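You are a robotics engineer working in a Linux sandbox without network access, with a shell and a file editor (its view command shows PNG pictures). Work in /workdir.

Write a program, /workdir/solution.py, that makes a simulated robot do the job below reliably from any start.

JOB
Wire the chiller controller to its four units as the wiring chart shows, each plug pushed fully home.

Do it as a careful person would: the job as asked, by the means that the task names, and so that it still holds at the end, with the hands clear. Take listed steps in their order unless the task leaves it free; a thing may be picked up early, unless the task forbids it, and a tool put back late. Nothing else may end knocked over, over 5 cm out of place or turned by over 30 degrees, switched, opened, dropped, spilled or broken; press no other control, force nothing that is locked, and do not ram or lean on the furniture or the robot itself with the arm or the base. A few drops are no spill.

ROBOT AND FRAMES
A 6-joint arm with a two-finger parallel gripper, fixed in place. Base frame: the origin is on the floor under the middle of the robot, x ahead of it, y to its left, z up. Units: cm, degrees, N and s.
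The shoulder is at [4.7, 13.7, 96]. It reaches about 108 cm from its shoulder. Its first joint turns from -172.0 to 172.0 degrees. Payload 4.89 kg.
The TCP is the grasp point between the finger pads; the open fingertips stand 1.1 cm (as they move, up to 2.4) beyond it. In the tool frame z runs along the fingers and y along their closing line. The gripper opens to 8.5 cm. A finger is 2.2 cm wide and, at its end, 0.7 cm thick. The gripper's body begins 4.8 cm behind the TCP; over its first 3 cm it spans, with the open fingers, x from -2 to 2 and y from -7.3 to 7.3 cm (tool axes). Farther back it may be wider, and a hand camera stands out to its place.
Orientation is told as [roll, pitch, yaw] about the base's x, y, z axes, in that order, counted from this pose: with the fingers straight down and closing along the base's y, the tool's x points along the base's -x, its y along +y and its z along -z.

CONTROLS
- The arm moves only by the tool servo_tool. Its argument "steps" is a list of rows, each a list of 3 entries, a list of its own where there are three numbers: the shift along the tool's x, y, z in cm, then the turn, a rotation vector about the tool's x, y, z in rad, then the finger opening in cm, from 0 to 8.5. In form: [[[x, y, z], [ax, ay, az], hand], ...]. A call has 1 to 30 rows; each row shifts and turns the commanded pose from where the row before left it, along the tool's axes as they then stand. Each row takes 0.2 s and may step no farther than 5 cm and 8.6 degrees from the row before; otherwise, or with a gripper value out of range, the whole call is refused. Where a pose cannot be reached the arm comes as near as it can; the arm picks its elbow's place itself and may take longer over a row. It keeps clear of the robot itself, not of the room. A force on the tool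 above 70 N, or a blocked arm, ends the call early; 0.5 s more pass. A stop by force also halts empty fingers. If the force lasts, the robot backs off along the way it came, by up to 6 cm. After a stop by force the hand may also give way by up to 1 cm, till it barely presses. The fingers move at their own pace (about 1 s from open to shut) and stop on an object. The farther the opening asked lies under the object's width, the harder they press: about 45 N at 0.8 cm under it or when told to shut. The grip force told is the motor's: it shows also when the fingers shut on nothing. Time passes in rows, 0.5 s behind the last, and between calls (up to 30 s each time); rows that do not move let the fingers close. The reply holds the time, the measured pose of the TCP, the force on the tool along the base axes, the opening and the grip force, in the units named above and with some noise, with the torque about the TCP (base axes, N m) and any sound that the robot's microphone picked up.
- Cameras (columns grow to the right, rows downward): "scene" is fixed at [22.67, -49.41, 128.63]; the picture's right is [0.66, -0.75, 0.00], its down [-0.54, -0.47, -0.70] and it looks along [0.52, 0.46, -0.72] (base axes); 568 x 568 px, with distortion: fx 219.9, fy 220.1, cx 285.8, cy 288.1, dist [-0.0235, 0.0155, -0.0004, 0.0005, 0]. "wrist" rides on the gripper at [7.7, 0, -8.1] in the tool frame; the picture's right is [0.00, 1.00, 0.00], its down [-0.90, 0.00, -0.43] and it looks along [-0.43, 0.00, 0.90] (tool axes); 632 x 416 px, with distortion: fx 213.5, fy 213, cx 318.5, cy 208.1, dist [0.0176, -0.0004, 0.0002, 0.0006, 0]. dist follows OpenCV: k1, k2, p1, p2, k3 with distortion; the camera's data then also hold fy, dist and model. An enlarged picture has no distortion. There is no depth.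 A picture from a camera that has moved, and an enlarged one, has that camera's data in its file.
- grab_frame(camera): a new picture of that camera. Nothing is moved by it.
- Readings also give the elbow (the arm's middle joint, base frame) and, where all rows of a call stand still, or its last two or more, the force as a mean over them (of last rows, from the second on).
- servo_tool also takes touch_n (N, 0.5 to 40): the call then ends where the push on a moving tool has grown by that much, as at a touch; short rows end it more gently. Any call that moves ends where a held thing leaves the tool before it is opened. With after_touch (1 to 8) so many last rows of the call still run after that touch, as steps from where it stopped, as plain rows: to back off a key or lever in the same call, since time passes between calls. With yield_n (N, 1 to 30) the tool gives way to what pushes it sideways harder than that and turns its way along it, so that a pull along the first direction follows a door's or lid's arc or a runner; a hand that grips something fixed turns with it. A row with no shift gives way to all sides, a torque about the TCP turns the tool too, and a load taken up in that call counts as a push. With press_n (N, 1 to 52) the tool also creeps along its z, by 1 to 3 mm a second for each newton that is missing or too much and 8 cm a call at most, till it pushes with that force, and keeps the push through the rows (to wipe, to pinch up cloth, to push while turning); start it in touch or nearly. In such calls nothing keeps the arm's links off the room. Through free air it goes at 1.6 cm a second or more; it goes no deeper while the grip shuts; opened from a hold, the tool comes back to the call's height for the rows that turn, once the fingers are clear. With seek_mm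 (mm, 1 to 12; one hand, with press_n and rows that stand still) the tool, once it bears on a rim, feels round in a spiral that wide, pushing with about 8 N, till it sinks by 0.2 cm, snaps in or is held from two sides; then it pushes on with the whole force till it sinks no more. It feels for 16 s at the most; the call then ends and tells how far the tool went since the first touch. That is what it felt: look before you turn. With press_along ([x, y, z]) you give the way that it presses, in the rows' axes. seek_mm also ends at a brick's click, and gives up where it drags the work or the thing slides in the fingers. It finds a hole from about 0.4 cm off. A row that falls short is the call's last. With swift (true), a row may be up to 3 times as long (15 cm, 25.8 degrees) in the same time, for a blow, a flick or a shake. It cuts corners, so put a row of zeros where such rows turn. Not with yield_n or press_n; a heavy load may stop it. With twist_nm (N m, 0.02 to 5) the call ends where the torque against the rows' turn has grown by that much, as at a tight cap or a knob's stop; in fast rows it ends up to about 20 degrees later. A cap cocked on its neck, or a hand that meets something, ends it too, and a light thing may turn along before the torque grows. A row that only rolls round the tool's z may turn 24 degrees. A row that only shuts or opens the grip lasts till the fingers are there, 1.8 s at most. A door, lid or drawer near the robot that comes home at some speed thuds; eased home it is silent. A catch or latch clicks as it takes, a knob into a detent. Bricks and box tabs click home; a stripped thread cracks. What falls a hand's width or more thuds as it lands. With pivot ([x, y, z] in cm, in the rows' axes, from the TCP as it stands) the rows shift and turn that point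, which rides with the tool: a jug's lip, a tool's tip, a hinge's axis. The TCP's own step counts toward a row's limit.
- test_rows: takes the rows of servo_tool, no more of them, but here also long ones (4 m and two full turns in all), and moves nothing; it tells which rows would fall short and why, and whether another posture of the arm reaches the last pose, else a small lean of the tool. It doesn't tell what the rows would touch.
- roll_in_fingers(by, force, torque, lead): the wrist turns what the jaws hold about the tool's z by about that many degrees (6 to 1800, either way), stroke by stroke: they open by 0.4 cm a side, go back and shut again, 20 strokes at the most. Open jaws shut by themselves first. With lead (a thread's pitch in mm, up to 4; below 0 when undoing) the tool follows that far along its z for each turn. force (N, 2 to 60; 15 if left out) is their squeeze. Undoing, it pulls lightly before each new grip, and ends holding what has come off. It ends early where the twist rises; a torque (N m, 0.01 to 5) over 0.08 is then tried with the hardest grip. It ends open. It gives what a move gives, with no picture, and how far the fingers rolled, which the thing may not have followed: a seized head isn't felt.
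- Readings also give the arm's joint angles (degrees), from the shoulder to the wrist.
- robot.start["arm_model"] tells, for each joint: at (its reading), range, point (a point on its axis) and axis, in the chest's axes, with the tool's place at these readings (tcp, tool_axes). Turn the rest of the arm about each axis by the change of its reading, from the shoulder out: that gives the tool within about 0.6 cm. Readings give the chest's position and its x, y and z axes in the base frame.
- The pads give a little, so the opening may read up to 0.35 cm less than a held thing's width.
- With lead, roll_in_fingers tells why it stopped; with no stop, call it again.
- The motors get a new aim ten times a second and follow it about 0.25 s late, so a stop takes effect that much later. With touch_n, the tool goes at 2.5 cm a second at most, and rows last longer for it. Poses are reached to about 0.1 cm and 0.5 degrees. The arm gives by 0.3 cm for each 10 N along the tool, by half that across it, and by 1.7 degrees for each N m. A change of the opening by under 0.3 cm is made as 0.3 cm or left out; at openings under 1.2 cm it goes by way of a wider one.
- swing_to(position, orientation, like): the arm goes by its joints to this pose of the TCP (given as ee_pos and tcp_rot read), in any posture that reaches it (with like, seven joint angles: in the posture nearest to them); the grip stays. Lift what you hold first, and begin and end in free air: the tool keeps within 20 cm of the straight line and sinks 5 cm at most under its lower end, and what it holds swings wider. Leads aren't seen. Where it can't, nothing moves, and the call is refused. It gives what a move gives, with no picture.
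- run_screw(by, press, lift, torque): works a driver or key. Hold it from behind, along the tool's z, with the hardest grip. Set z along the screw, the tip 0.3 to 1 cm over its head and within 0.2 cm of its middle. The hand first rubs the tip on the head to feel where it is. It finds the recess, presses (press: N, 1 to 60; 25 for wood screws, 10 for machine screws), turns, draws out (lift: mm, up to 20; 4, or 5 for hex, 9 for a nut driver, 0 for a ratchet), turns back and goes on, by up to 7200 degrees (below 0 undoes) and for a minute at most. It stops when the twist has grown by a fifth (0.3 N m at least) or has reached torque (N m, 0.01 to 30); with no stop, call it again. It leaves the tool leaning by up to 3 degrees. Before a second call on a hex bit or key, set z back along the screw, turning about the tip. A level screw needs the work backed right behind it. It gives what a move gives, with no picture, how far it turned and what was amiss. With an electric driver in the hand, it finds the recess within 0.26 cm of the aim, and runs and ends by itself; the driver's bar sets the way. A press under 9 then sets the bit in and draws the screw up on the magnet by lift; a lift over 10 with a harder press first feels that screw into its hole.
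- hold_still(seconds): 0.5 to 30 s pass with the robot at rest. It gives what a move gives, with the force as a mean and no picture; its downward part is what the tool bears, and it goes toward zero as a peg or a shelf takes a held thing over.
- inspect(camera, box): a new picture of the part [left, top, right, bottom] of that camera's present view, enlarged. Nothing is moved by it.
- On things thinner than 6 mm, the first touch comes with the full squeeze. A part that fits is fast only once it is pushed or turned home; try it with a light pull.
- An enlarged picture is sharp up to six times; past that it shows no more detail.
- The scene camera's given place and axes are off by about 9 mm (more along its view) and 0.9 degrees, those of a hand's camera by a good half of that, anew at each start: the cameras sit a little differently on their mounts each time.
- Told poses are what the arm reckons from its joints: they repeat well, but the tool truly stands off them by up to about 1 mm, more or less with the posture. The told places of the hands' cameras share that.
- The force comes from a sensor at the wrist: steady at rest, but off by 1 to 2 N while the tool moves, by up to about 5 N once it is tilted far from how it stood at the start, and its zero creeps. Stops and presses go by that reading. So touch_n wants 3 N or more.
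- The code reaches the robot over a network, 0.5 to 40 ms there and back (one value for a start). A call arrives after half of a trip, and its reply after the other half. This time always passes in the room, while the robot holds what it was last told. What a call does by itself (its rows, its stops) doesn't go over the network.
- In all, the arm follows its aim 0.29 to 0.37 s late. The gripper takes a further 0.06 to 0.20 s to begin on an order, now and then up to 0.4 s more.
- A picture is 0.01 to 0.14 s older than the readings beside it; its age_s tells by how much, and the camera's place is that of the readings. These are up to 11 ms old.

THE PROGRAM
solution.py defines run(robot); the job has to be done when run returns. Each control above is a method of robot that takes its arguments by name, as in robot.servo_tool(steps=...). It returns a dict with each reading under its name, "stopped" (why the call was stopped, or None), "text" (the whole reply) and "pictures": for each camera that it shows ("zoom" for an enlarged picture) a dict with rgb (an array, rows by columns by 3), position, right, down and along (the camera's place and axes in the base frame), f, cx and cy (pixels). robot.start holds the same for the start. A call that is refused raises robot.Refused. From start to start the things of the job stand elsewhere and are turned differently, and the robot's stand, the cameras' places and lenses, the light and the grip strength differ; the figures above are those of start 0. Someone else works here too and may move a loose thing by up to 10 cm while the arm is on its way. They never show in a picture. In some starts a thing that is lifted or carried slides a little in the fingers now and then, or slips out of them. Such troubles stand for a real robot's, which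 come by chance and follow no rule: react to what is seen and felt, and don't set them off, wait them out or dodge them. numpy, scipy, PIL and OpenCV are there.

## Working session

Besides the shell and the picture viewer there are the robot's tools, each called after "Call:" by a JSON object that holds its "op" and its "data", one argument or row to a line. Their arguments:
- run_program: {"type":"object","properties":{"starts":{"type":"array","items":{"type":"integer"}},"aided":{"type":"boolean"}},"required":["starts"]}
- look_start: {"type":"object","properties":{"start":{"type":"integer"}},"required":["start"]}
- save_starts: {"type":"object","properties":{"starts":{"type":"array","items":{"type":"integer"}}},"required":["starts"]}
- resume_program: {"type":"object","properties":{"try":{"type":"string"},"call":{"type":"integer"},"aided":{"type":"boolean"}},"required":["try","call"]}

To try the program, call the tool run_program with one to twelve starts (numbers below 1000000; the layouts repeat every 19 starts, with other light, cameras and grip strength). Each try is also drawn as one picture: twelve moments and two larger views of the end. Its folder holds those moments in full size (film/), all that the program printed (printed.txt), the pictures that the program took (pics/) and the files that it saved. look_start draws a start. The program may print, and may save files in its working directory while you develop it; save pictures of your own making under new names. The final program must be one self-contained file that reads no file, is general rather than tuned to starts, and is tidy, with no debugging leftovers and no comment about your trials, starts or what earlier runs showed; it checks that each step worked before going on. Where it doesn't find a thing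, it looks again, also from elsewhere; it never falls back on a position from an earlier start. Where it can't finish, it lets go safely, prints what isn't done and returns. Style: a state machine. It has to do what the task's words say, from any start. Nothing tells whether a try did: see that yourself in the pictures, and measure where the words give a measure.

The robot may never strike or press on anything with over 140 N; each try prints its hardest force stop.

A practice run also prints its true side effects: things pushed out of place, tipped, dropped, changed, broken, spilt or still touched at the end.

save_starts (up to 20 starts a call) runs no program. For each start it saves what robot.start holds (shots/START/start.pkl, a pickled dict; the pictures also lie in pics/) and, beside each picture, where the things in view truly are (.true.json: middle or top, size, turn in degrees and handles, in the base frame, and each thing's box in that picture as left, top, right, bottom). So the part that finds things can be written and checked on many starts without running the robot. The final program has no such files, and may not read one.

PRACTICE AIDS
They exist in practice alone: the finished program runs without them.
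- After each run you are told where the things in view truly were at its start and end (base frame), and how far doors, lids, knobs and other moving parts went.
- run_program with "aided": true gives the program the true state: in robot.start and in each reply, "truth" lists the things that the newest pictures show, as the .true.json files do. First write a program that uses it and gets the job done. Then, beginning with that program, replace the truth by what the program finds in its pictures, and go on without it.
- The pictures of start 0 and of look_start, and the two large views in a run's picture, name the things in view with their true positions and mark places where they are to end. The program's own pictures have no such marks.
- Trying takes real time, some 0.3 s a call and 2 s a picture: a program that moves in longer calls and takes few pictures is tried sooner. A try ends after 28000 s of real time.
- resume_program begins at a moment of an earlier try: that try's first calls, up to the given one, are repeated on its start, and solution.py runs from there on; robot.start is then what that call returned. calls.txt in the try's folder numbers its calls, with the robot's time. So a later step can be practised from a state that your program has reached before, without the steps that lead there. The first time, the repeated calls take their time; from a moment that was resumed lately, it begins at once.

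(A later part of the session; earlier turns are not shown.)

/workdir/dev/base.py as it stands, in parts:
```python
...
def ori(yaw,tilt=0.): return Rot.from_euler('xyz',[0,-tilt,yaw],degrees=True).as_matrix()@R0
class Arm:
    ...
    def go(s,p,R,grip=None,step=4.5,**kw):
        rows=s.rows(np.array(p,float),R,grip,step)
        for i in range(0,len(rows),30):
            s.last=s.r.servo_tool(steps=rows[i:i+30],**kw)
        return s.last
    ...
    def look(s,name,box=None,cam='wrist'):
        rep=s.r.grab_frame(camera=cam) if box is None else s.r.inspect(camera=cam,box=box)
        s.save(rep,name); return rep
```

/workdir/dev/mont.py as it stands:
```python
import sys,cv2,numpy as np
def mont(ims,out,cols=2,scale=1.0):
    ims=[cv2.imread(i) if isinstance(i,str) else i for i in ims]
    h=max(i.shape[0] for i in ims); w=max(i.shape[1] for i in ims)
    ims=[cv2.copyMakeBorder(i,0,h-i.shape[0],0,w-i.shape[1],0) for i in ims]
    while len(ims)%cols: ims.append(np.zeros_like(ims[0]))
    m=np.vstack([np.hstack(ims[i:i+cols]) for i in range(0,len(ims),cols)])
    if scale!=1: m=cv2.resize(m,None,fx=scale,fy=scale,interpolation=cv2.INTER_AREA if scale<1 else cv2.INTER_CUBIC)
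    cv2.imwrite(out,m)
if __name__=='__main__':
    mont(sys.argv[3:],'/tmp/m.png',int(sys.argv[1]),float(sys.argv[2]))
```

View /tmp/m.png

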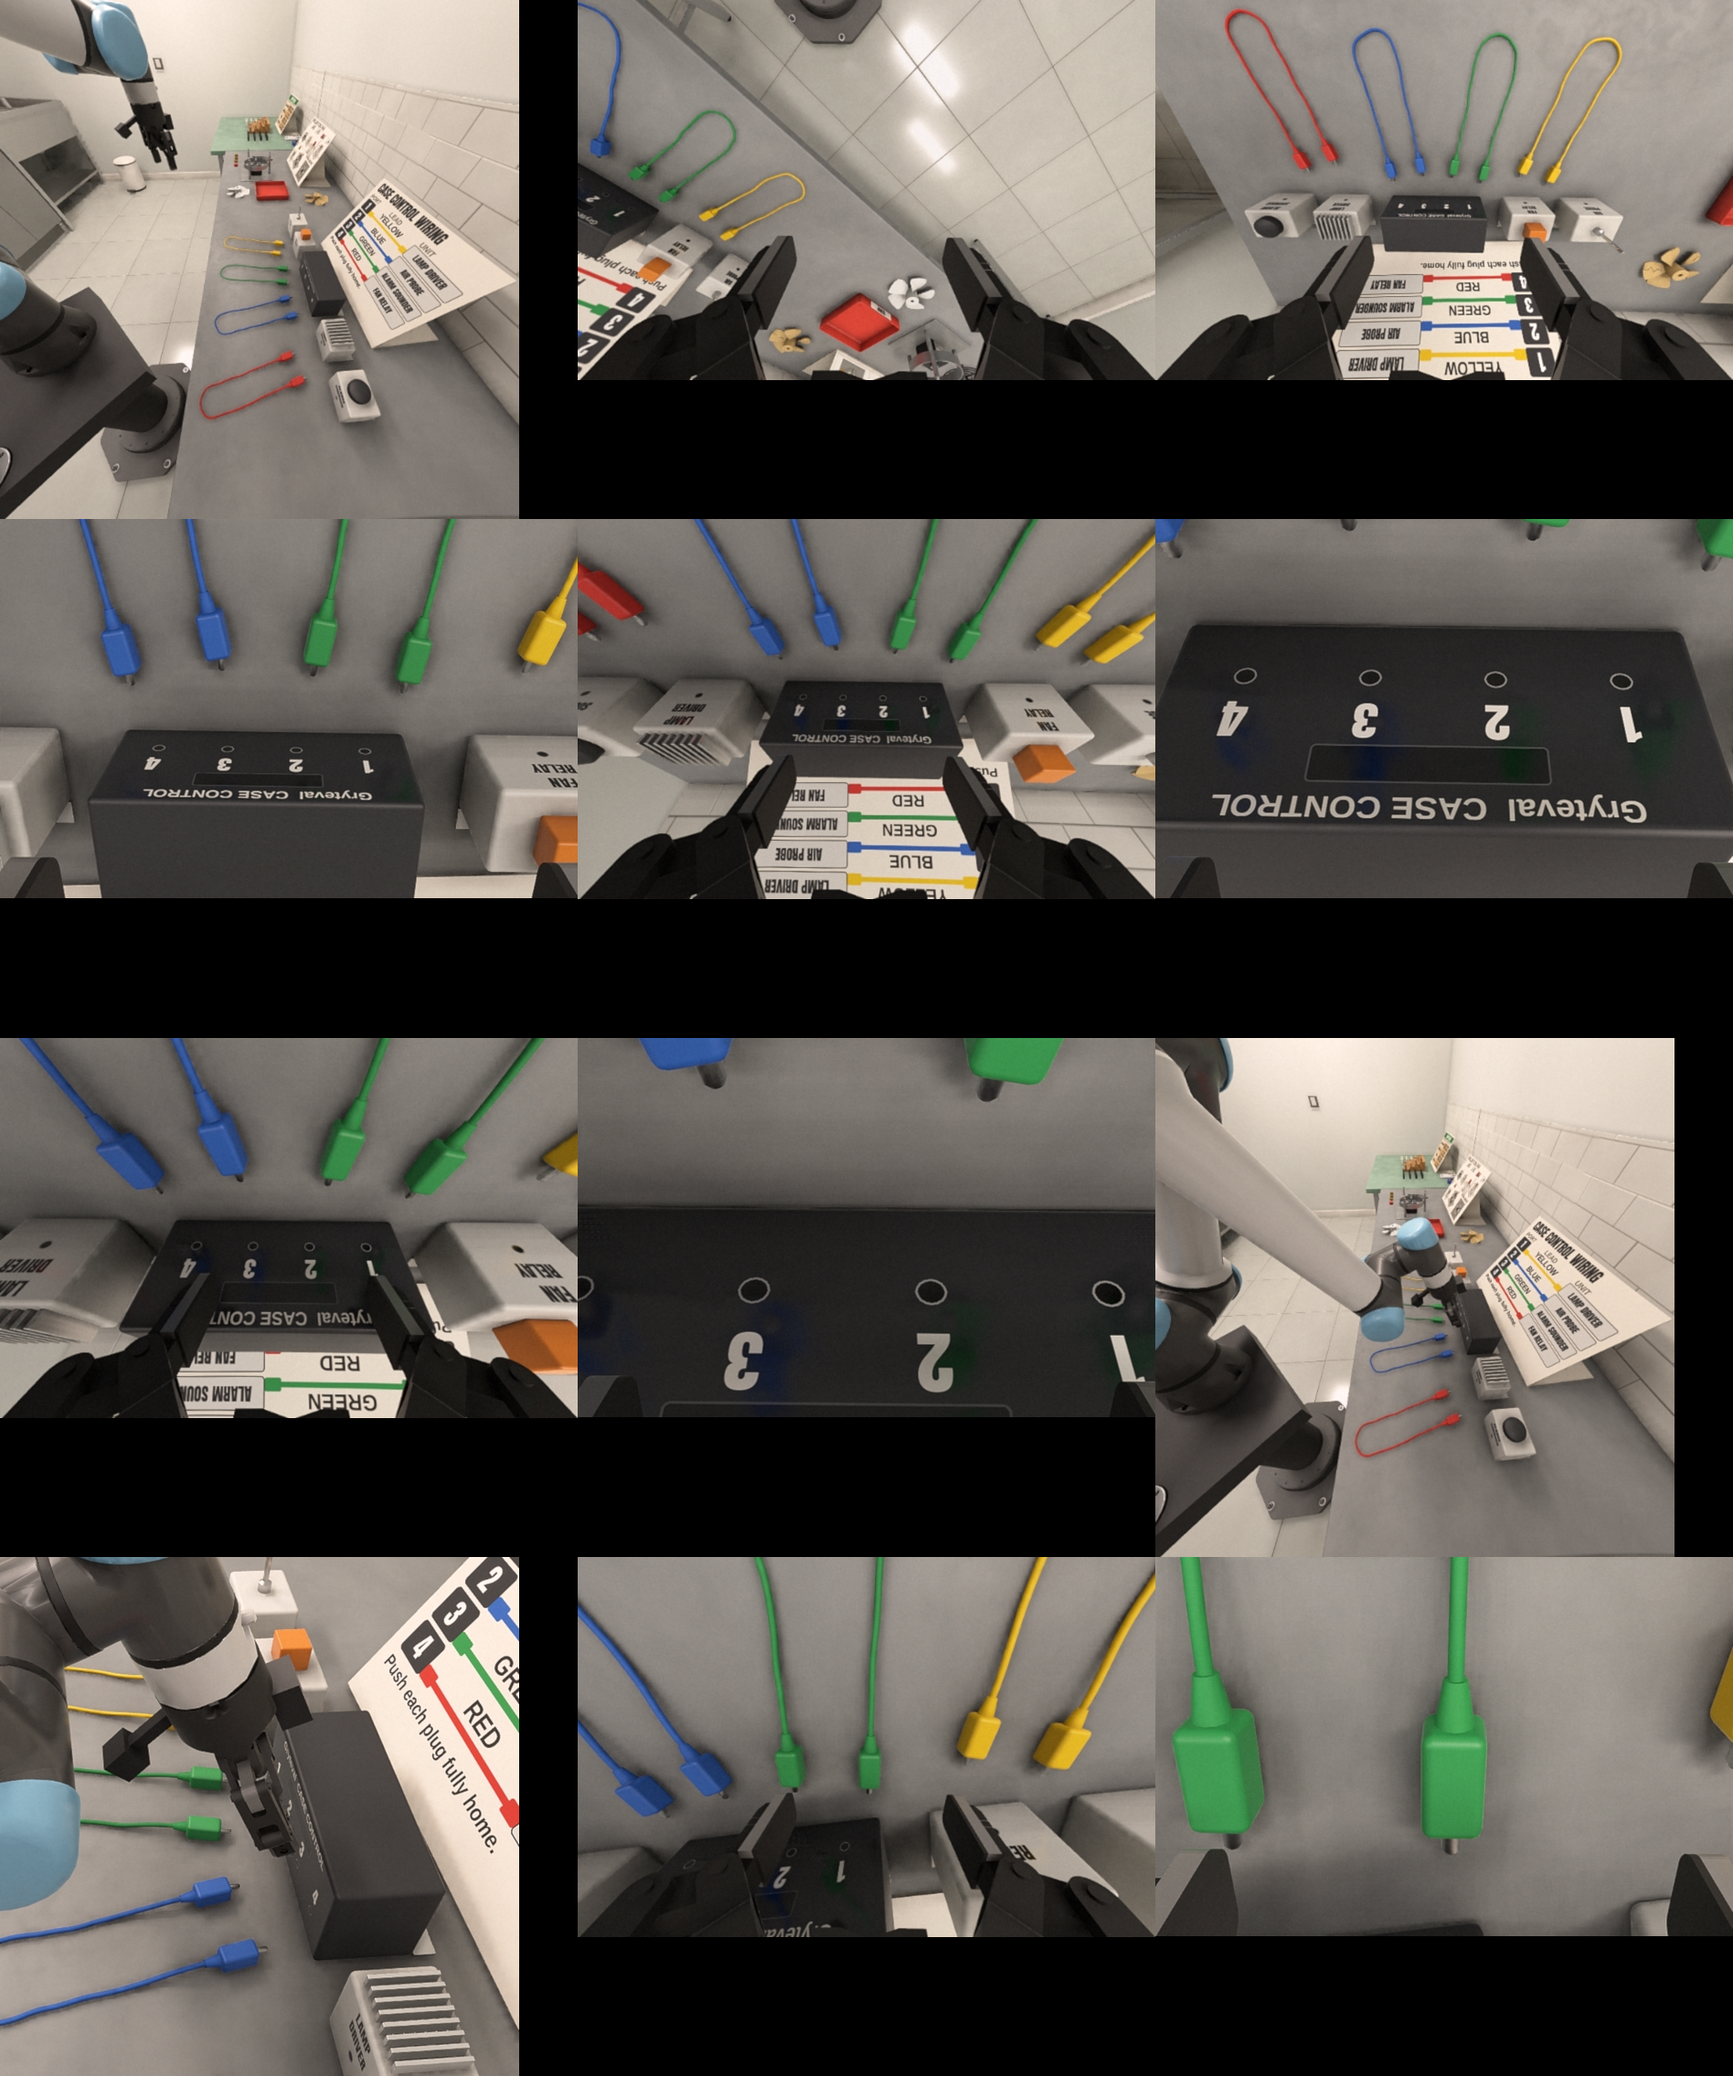

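```bash
cd /workdir; python3 -c "
import pickle
for n in 'a az b bz c cz s sz d dz'.split():
    r=pickle.load(open(f'runs/003_start0/{n}.pkl','rb'))
    print(n,set(t['name'] for t in r['truth']))
    print({k:(v if k!='rgb' else v.shape) for k,v in list(r['pictures'].values())[0].items()})
r=pickle.load(open(f'runs/003_start0/a.pkl','rb'))
print([t for t in r['truth'] if 'chart' in t['name']])
"; python3 dev/mont.py 1 2 runs/003_start0/pics/002_wrist.png runs/003_start0/pics/005_wrist.png
```

```text
a {'blue lead', 'yellow plug', 'green lead', 'wiring chart', 'blue plug', 'yellow lead', 'red plug', 'green plug', 'red lead'}
{'position': array([ 49.5 , -19.68, 112.07]), 'right': array([0.705 , 0.7092, 0.002 ]), 'down': array([ 0.6394, -0.637 ,  0.4305]), 'along': array([ 0.3066, -0.3022, -0.9026]), 'f': 213.5, 'cx': 318.5, 'cy': 208.1, 'fy': 213.0, 'dist': array([ 0.0176, -0.0004,  0.0002,  0.0006,  0.    ]), 'model': 'radial', 'age_s': 0.025, 'rgb': (416, 632, 3)}
az {'blue lead', 'yellow plug', 'green lead', 'wiring chart', 'blue plug', 'yellow lead', 'red plug', 'green plug', 'red lead'}
{'position': array([ 49.5 , -19.68, 112.07]), 'right': array([0.7049, 0.7093, 0.0019]), 'down': array([ 0.6395, -0.6369,  0.4307]), 'along': array([ 0.3066, -0.3024, -0.9025]), 'f': 670.9, 'cx': 323.9, 'cy': 214.0, 'age_s': 0.022, 'rgb': (415, 632, 3)}
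b {'blue lead', 'yellow plug', 'green lead', 'wiring chart', 'blue plug', 'yellow lead', 'red plug', 'green plug', 'red lead'}
{'position': array([ 50.66, -22.61,  92.3 ]), 'right': array([ 0.7098,  0.7044, -0.0056]), 'down': array([ 0.4548, -0.4521,  0.7673]), 'along': array([ 0.538 , -0.5471, -0.6413]), 'f': 213.5, 'cx': 318.5, 'cy': 208.1, 'fy': 213.0, 'dist': array([ 0.0176, -0.0004,  0.0002,  0.0006,  0.    ]), 'model': 'radial', 'age_s': 0.039, 'rgb': (416, 632, 3)}
bz {'blue lead', 'yellow plug', 'green lead', 'wiring chart', 'blue plug', 'yellow lead', 'red plug', 'green plug', 'red lead'}
{'position': array([ 50.66, -22.6 ,  92.3 ]), 'right': array([ 0.7098,  0.7044, -0.0056]), 'down': array([ 0.4546, -0.4519,  0.7675]), 'along': array([ 0.5381, -0.5473, -0.641 ]), 'f': 670.9, 'cx': 323.9, 'cy': 214.0, 'age_s': 0.035, 'rgb': (415, 632, 3)}
c {'blue lead', 'yellow plug', 'green lead', 'wiring chart', 'blue plug', 'yellow lead', 'red plug', 'green plug', 'red lead'}
{'position': array([ 52.72, -24.77,  86.09]), 'right': array([0.71  , 0.7042, 0.002 ]), 'down': array([ 0.4455, -0.4514,  0.7732]), 'along': array([ 0.5453, -0.5481, -0.6343]), 'f': 213.5, 'cx': 318.5, 'cy': 208.1, 'fy': 213.0, 'dist': array([ 0.0176, -0.0004,  0.0002,  0.0006,  0.    ]), 'model': 'radial', 'age_s': 0.017, 'rgb': (416, 632, 3)}
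cz {'blue lead', 'yellow plug', 'green lead', 'wiring chart', 'blue plug', 'yellow lead', 'red plug', 'green plug', 'red lead'}
{'position': array([ 52.72, -24.77,  86.09]), 'right': array([0.71  , 0.7042, 0.002 ]), 'down': array([ 0.4454, -0.4513,  0.7733]), 'along': array([ 0.5455, -0.5482, -0.634 ]), 'f': 670.9, 'cx': 323.9, 'cy': 214.0, 'age_s': 0.047, 'rgb': (415, 632, 3)}
s {'blue lead', 'yellow plug', 'green lead', 'wiring chart', 'blue plug', 'yellow lead', 'red plug', 'green plug', 'red lead'}
{'position': array([ 22.67, -49.41, 128.63]), 'right': array([ 0.6588, -0.7523,  0.    ]), 'down': array([-0.5396, -0.4725, -0.6968]), 'along': array([ 0.5242,  0.4591, -0.7172]), 'f': 219.9, 'cx': 285.8, 'cy': 288.1, 'fy': 220.1, 'dist': array([-0.0235,  0.0155, -0.0004,  0.0005,  0.    ]), 'model': 'radial', 'age_s': 0.028, 'rgb': (568, 568, 3)}
sz {'blue lead', 'yellow plug', 'green lead', 'wiring chart', 'blue plug', 'yellow lead', 'red plug', 'green plug', 'red lead'}
{'position': array([ 22.67, -49.41, 128.63]), 'right': array([ 0.6588, -0.7523,  0.    ]), 'down': array([-0.5396, -0.4725, -0.6968]), 'along': array([ 0.5242,  0.4591, -0.7172]), 'f': 827.1, 'cx': 135.3, 'cy': 219.5, 'age_s': 0.025, 'rgb': (568, 568, 3)}
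d {'blue lead', 'yellow plug', 'green lead', 'wiring chart', 'blue plug', 'yellow lead', 'red plug', 'green plug', 'red lead'}
{'position': array([ 59.43, -17.42,  88.23]), 'right': array([ 8.173e-01,  5.763e-01, -5.000e-04]), 'down': array([ 0.5207, -0.7382,  0.429 ]), 'along': array([ 0.2468, -0.3509, -0.9033]), 'f': 213.5, 'cx': 318.5, 'cy': 208.1, 'fy': 213.0, 'dist': array([ 0.0176, -0.0004,  0.0002,  0.0006,  0.    ]), 'model': 'radial', 'age_s': 0.045, 'rgb': (416, 632, 3)}
dz {'blue lead', 'yellow plug', 'green lead', 'wiring chart', 'blue plug', 'yellow lead', 'red plug', 'green plug', 'red lead'}
{'position': array([ 59.42, -17.42,  88.22]), 'right': array([ 8.173e-01,  5.763e-01, -5.000e-04]), 'down': array([ 0.5207, -0.7382,  0.429 ]), 'along': array([ 0.2468, -0.3508, -0.9033]), 'f': 632.6, 'cx': 323.4, 'cy': 172.2, 'age_s': 0.042, 'rgb': (415, 632, 3)}
[{'name': 'wiring chart', 'centre': [78.3, -48.7, 87.3], 'size': [42.0, 19.3, 26.5], 'yaw': -132.0, 'tilt': 0, 'foot_top_z': [74.0, 100.5]}]
```

View /tmp/m.png

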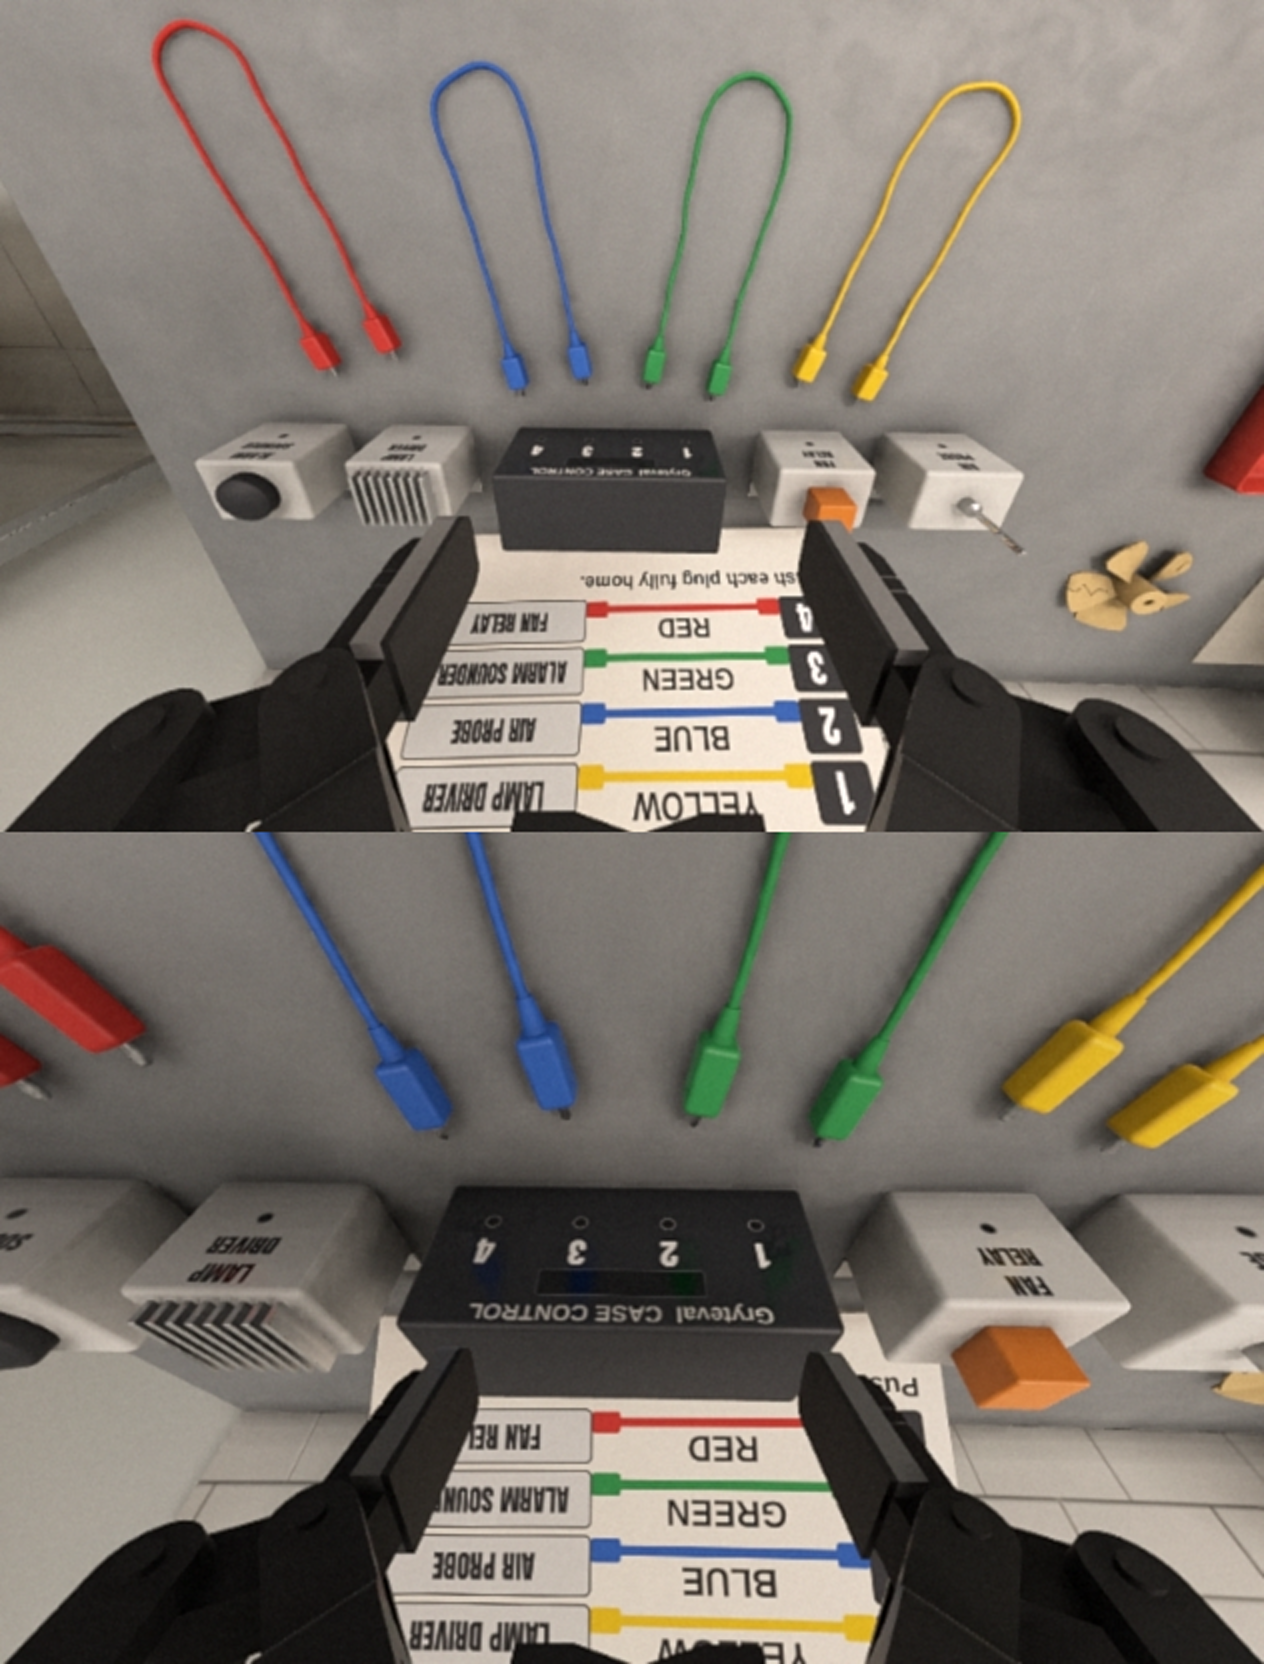

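View /workdir/runs/003_start0/film.png

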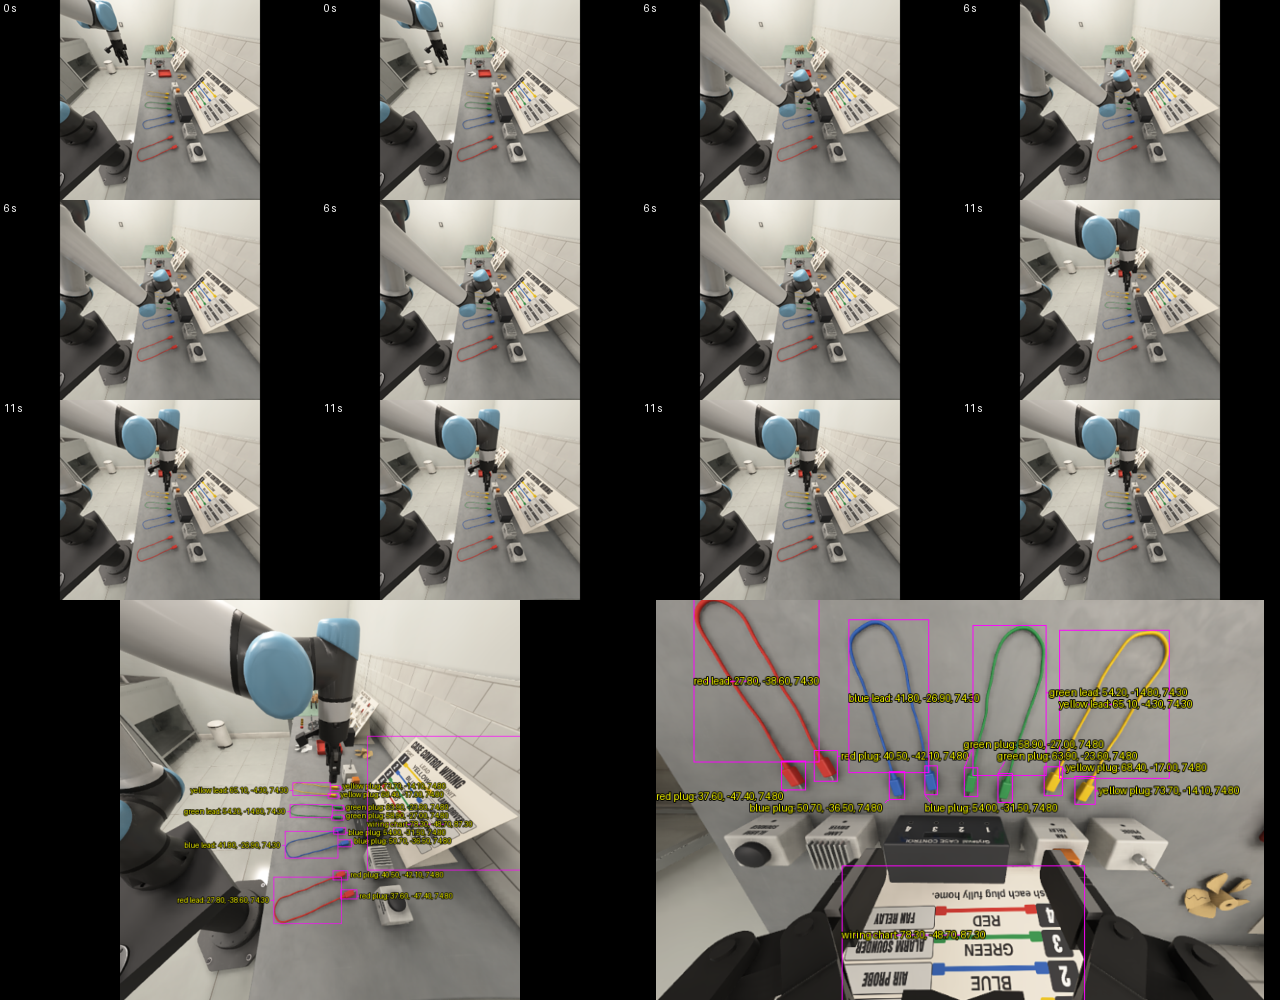

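```bash
cd /workdir; cat > dev/geo.py <<'EOF'
import numpy as np, cv2, pickle
def load(p): return list(pickle.load(open(p,'rb'))['pictures'].values())[0]
def KD(c):
    return np.array([[c['f'],0,c['cx']],[0,c.get('fy',c['f']),c['cy']],[0,0,1]]), np.array(c.get('dist',np.zeros(5)),float)
def ray(c,uv):
    K,D=KD(c); n=cv2.undistortPoints(np.array(uv,float).reshape(-1,1,2),K,D).reshape(-1,2)
    d=n[:,:1]*c['right']+n[:,1:]*c['down']+c['along']
    return d/np.linalg.norm(d,axis=1,keepdims=True)
def onz(c,uv,z):
    d=ray(c,uv); return c['position']+d*((z-c['position'][2])/d[:,2:])
def tri(obs):
    A=np.zeros((3,3));b=np.zeros(3)
    for c,uv in obs:
        d=ray(c,uv)[0]; M=np.eye(3)-np.outer(d,d); A+=M; b+=M@c['position']
    return np.linalg.solve(A,b)
EOF
python3 -c "
import sys; sys.path.insert(0,'dev')
from geo import *
np.set_printoptions(precision=2,suppress=True)
a,az,b,bz,c,cz=[load(f'runs/003_start0/{n}.pkl') for n in 'a az b bz c cz'.split()]
k=1896/1752
def m(x,y,col,row): return (x*k-632*col,y*k-568*row)
P=[]
for pa,pb in [((160,756),(1258,683)),((230,757),(1385,685)),((299,758),(1512,687)),((369,759),(1639,689))]:
    P.append(tri([(az,m(*pa,0,1)),(bz,m(*pb,2,1))])); print(P[-1])
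print(np.linalg.norm(np.diff(P,axis=0),axis=1))
def A(x,y): return (x/2,y/2)
def B(x,y): return (x/2,(y-832)/2)
print('lamp',tri([(a,A(417,437)),(b,B(265,1217))]))
print('alarm',tri([(a,A(283,436)),(b,B(16,1213))]))
print('fan',tri([(a,A(809,444)),(b,B(988,1228))]))
print('air',tri([(a,A(942,446)),(b,B(1247,1231))]))
print('ctl top fl',tri([(a,A(494,474)),(b,B(399,1326))]),tri([(a,A(725,479)),(b,B(842,1334))]))
print('ctl top back',tri([(a,A(502,549)),(b,B(798,1398))]),tri([(a,A(719,552)),(b,B(798,1398))]))
print('ctl foot',onz(b,[B(455,1187),B(798,1191)],74))
print('fan foot',onz(b,[B(890,1192),B(1036,1193)],74), 'top',tri([(a,A(874,478)),(b,B(1129,1305))]))
print('orange top',tri([(a,A(856,510)),(b,B(1089,1381))]))
print('lamp foot',onz(b,[B(222,1183),B(368,1184)],74))
print('chart foot',onz(b,[B(382,1317),B(873,1317)],74))
"
```

```text
[ 56.76 -39.55  76.86]
[ 60.05 -36.41  76.83]
[ 63.25 -33.2   76.94]
[ 66.39 -29.95  77.13]
[4.55 4.54 4.52]
lamp [ 48.43 -47.28  77.09]
alarm [ 39.75 -55.85  76.98]
fan [ 74.37 -21.81  77.55]
air [ 82.72 -13.38  77.87]
ctl top fl [ 54.8  -40.98  83.31] [ 68.13 -28.13  83.45]
ctl top back [ 55.2  -29.01  94.07] [ 73.79 -33.38  83.29]
ctl foot [[ 54.84 -41.71  74.  ]
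 [ 68.9  -28.05  74.  ]]
fan foot [[ 72.66 -24.42  74.  ]
 [ 78.5  -18.72  74.  ]] top [ 77.75 -19.39  81.78]
orange top [ 76.69 -22.09  84.75]
lamp foot [[ 45.53 -50.69  74.  ]
 [ 51.28 -44.99  74.  ]]
chart foot [[ 57.39 -59.5   74.  ]
 [ 85.79 -30.79  74.  ]]
```

```bash
cd /workdir; cat dev/base.py > solution.py; cat >> solution.py <<'EOF'
def show(tag,r): print(tag,r['clock'],r['ee_pos'],r['tcp_rot'],r['force'],r['width'],r['gripper_force'],r['stopped'])
def run(robot):
    a=Arm(robot)
    show('go',a.go([55,-25,104],ori(-45)))
    for k in range(3):
        a.last=robot.servo_tool(steps=[[[0,0,0],[0,0,0],8.5]]); show('zero',a.last)
    for k in range(3):
        a.last=robot.hold_still(seconds=0.5); show('hold',a.last)
    for d in [0.02,0.02,0.02,0.05,0.05,-0.05,-0.05,-0.02,-0.02,-0.02,0.2,-0.2]:
        a.last=robot.servo_tool(steps=[[[0,0,d],[0,0,0],8.5]]); show(f'z {d}',a.last)
    for d in [0.02,0.02,0.02,0.05,0.05,-0.05,-0.05,-0.02,-0.02,-0.02,0.2,-0.2]:
        a.last=robot.servo_tool(steps=[[[0,d,0],[0,0,0],8.5]]); show(f'y {d}',a.last)
    for k in range(4):
        show('again',a.go([55,-25,104],ori(-45)))
    show('go',a.go([58,-30,88],ori(-45,25)))
    for k in range(4):
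        show('again',a.go([58,-30,88],ori(-45,25)))
    a.go([50,-22,90],ori(-45,0))
    for w in [8.5,5,3,1.6,0]:
        a.last=robot.servo_tool(steps=[[[0,0,0],[0,0,0],w]]*2); show(f'w {w}',a.last); a.grip=w
        a.look(f'f{w}',[166,200,466,400])
    a.go([50,-30,90],ori(-45,0),grip=3)
    a.look('s1',cam='scene')
    a.look('s2',[170,150,340,320],cam='scene')
    a.go([50,-30,90],ori(45,0),grip=3)
    a.look('s3',[170,150,340,320],cam='scene')
    print(robot.test_rows(steps=[[[0,0,30],[0,0,0],3],[[100,0,0],[0,0,0],3]]))
EOF
```

```text
(no output)
```

Call:
{"op": "run_program", "data": {
  "starts": [0]
}}

```text
start 0: the program ran to its end; ended at 51 s after 57 calls; force stops 0; side effects: none; picture: runs/004_start0/film.png
truly, at the start (base frame, cm): red lead middle [27.8, -38.6, 74.3]; red plug middle [40.5, -42.1, 74.8], turned -119.0 degrees; red plug middle [37.6, -47.4, 74.8], turned -119.0 degrees; blue lead middle [41.8, -26.9, 74.3]; blue plug middle [54.0, -31.5, 74.8], turned -124.0 degrees; blue plug middle [50.7, -36.5, 74.8], turned -124.0 degrees; yellow lead middle [65.1, -4.3, 74.3]; yellow plug middle [73.7, -14.1, 74.8], turned -152.0 degrees; yellow plug middle [68.4, -17.0, 74.8], turned -152.0 degrees; green lead middle [54.2, -14.8, 74.3]; green plug middle [63.9, -23.6, 74.8], turned -145.0 degrees; green plug middle [58.9, -27.0, 74.8], turned -145.0 degrees
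truly, at the end (base frame, cm): red lead middle [27.8, -38.6, 74.3]; red plug middle [40.5, -42.1, 74.8], turned -119.0 degrees; red plug middle [37.6, -47.4, 74.8], turned -119.0 degrees; blue lead middle [41.8, -26.9, 74.3]; blue plug middle [54.0, -31.5, 74.8], turned -124.0 degrees; blue plug middle [50.7, -36.5, 74.8], turned -124.0 degrees; yellow lead middle [65.1, -4.3, 74.3]; yellow plug middle [73.7, -14.1, 74.8], turned -152.0 degrees; yellow plug middle [68.4, -17.0, 74.8], turned -152.0 degrees; green lead middle [54.2, -14.8, 74.3]; green plug middle [63.9, -23.6, 74.8], turned -145.0 degrees; green plug middle [58.9, -27.0, 74.8], turned -145.0 degrees; wiring chart middle [78.3, -48.7, 87.3], turned -132.0 degrees
1 0.0 None
y 0.02 20.9 [54.99, -24.98, 103.91] [0.1, 0.0, -44.7] [-0.4, 0.5, -0.2] 8.51 0.0 None
y 0.02 21.8 [55.09, -24.92, 103.88] [0.1, 0.0, -44.7] [-0.5, 0.3, 0.3] 8.51 0.0 None
y 0.05 22.6 [55.09, -24.93, 103.88] [0.1, 0.0, -44.7] [-0.3, 0.1, 0.2] 8.51 0.1 None
y 0.05 23.5 [55.15, -24.83, 103.92] [0.1, 0.0, -44.7] [-0.3, -0.3, -0.3] 8.51 0.1 None
y -0.05 24.4 [55.07, -24.91, 103.89] [0.1, 0.0, -44.7] [-0.1, -0.5, -0.2] 8.51 0.1 None
y -0.05 25.3 [55.07, -24.91, 103.89] [0.1, 0.0, -44.7] [0.1, 0.1, 0.1] 8.51 0.0 None
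y -0.02 26.2 [55.07, -24.91, 103.89] [0.1, 0.0, -44.7] [0.0, -0.1, 0.0] 8.51 0.1 None
y -0.02 27.0 [55.01, -24.98, 103.9] [0.1, 0.0, -44.7] [0.1, 0.1, -0.2] 8.51 0.1 None
y -0.02 27.9 [55.01, -24.98, 103.9] [0.1, 0.0, -44.7] [-0.2, 0.0, 0.1] 8.51 0.1 None
y 0.2 28.8 [55.15, -24.83, 103.9] [0.1, 0.0, -44.7] [-0.2, 0.0, -0.5] 8.51 0.0 None
y -0.2 29.7 [54.99, -24.96, 103.92] [0.1, 0.0, -44.7] [-0.2, 0.0, 0.0] 8.51 0.0 None
again 30.6 [55.03, -24.97, 103.98] [0.1, 0.0, -45.2] [0.0, 0.2, -0.3] 8.51 0.0 None
again 31.4 [55.05, -25.05, 104.0] [0.1, 0.0, -45.2] [-0.1, 0.2, 0.3] 8.51 0.1 None
again 32.3 [54.94, -25.02, 104.01] [-0.4, 0.0, -44.7] [0.0, 0.4, 0.0] 8.51 0.1 None
again 33.2 [55.03, -24.96, 104.0] [0.1, 0.0, -45.2] [-0.2, -0.1, 0.1] 8.51 0.0 None
go 34.7 [57.98, -29.98, 88.09] [-0.1, -24.7, -45.1] [-0.4, -1.0, -0.6] 8.51 0.1 None
again 35.6 [58.03, -30.03, 87.98] [-0.1, -25.3, -44.6] [-0.2, -0.9, -0.4] 8.51 0.0 None
again 36.4 [57.98, -30.01, 87.96] [0.3, -24.9, -45.2] [-0.6, -0.8, -0.4] 8.51 0.1 None
again 37.3 [57.99, -30.0, 87.94] [0.3, -24.9, -45.2] [-0.3, -0.6, -0.4] 8.51 0.1 None
again 38.2 [57.99, -29.97, 88.06] [-0.2, -24.9, -45.0] [-0.5, -1.2, -0.8] 8.51 0.0 None
w 8.5 40.8 [50.0, -22.0, 89.98] [0.0, -0.4, -44.9] [0.1, 0.0, -0.2] 8.51 0.0 None
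w 5 42.5 [50.0, -21.99, 89.98] [0.0, -0.4, -44.9] [0.2, -0.1, -0.1] 5.04 0.1 None
w 3 44.0 [50.0, -21.99, 89.98] [0.0, -0.4, -44.9] [0.3, -0.2, -0.2] 3.04 0.0 None
w 1.6 45.3 [50.0, -21.99, 89.98] [0.0, -0.4, -44.9] [0.0, -0.3, -0.6] 1.63 0.0 None
w 0 46.8 [50.0, -21.99, 89.98] [0.0, -0.4, -44.9] [0.2, 0.0, -0.3] 0.0 33.3 None
{'stopped': None, 'text': 'would fall short: row 2 (row 2: joint 3 at its end (1 is at the shoulder); short by 14.2 cm and 0.0 degrees; no clear posture reaches the last pose from here)', 'would fall short': 'row 2 (row 2: joint 3 at its end (1 is at the shoulder); short by 14.2 cm and 0.0 degrees; no clear posture reaches the last pose from here)', 'pictures': {}}
```

```bash
cd /workdir; head -21 runs/004_start0/printed.txt; ls runs/004_start0/pics/*.png;  python3 dev/mont.py 3 1 $(ls runs/004_start0/pics/*.png | tail -n +3)
```

```text
go 2.9 [54.99, -25.03, 103.91] [0.1, 0.0, -44.8] [-0.2, 0.0, -0.1] 8.51 0.0 None
zero 3.7 [54.99, -24.98, 103.91] [0.1, 0.0, -44.7] [-0.1, -0.2, 0.1] 8.51 0.0 None
zero 4.6 [54.99, -24.98, 103.91] [0.1, 0.0, -44.7] [-0.2, 0.1, -0.1] 8.51 0.0 None
zero 5.5 [55.0, -24.98, 103.91] [0.1, 0.0, -44.7] [-0.1, -0.2, 0.0] 8.51 0.0 None
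hold 6.5 [54.99, -24.98, 103.91] [0.1, 0.0, -44.7] [0.0, -0.1, -0.1] 8.51 0.0 None
hold 7.5 [54.99, -24.98, 103.91] [0.1, 0.0, -44.7] [-0.1, 0.0, 0.0] 8.51 0.0 None
hold 8.6 [54.99, -24.98, 103.91] [0.1, 0.0, -44.7] [-0.3, -0.2, -0.2] 8.51 0.0 None
z 0.02 9.4 [54.99, -24.98, 103.91] [0.1, 0.0, -44.7] [-0.3, 0.1, 0.6] 8.51 0.1 None
z 0.02 10.3 [54.99, -24.98, 103.91] [0.1, 0.0, -44.7] [0.0, 0.0, 0.1] 8.51 0.0 None
z 0.02 11.2 [55.0, -24.98, 103.91] [0.1, 0.0, -44.7] [-0.2, -0.1, -0.2] 8.51 0.1 None
z 0.05 12.1 [55.0, -24.99, 103.83] [0.1, 0.0, -44.7] [0.3, 0.3, 0.0] 8.51 0.0 None
z 0.05 13.0 [55.0, -24.99, 103.84] [0.1, 0.0, -44.7] [0.2, 0.4, -0.3] 8.51 0.0 None
z -0.05 13.8 [55.0, -24.99, 103.83] [0.1, 0.0, -44.7] [0.2, 0.2, -0.6] 8.51 0.0 None
z -0.05 14.7 [55.0, -24.99, 103.84] [0.1, 0.0, -44.7] [0.1, 0.2, -0.4] 8.51 0.0 None
z -0.02 15.6 [54.98, -24.96, 103.9] [0.1, 0.0, -44.7] [0.4, 0.4, -0.3] 8.51 0.1 None
z -0.02 16.5 [54.99, -24.96, 103.89] [0.1, 0.0, -44.7] [0.3, 0.3, -0.1] 8.51 0.0 None
z -0.02 17.4 [54.99, -24.96, 103.89] [0.1, 0.0, -44.7] [0.1, 0.3, -0.1] 8.51 0.1 None
z 0.2 18.2 [54.99, -24.96, 103.7] [0.1, 0.0, -44.7] [0.2, 0.2, -0.1] 8.51 0.0 None
z -0.2 19.1 [54.99, -24.98, 103.91] [0.1, 0.0, -44.7] [-0.2, 0.3, -0.3] 8.51 0.0 None
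y 0.02 20.0 [54.99, -24.98, 103.91] [0.1, 0.0, -44.7] [0.0, 0.3, -0.2] 8.51 0.0 None
y 0.02 20.9 [54.99, -24.98, 103.91] [0.1, 0.0, -44.7] [-0.4, 0.5, -0.2] 8.51 0.0 None
runs/004_start0/pics/000_scene.png
runs/004_start0/pics/000_wrist.png
runs/004_start0/pics/050_zoom.png
runs/004_start0/pics/052_zoom.png
runs/004_start0/pics/055_zoom.png
runs/004_start0/pics/057_zoom.png
runs/004_start0/pics/059_zoom.png
runs/004_start0/pics/061_scene.png
runs/004_start0/pics/062_zoom.png
runs/004_start0/pics/064_zoom.png
```

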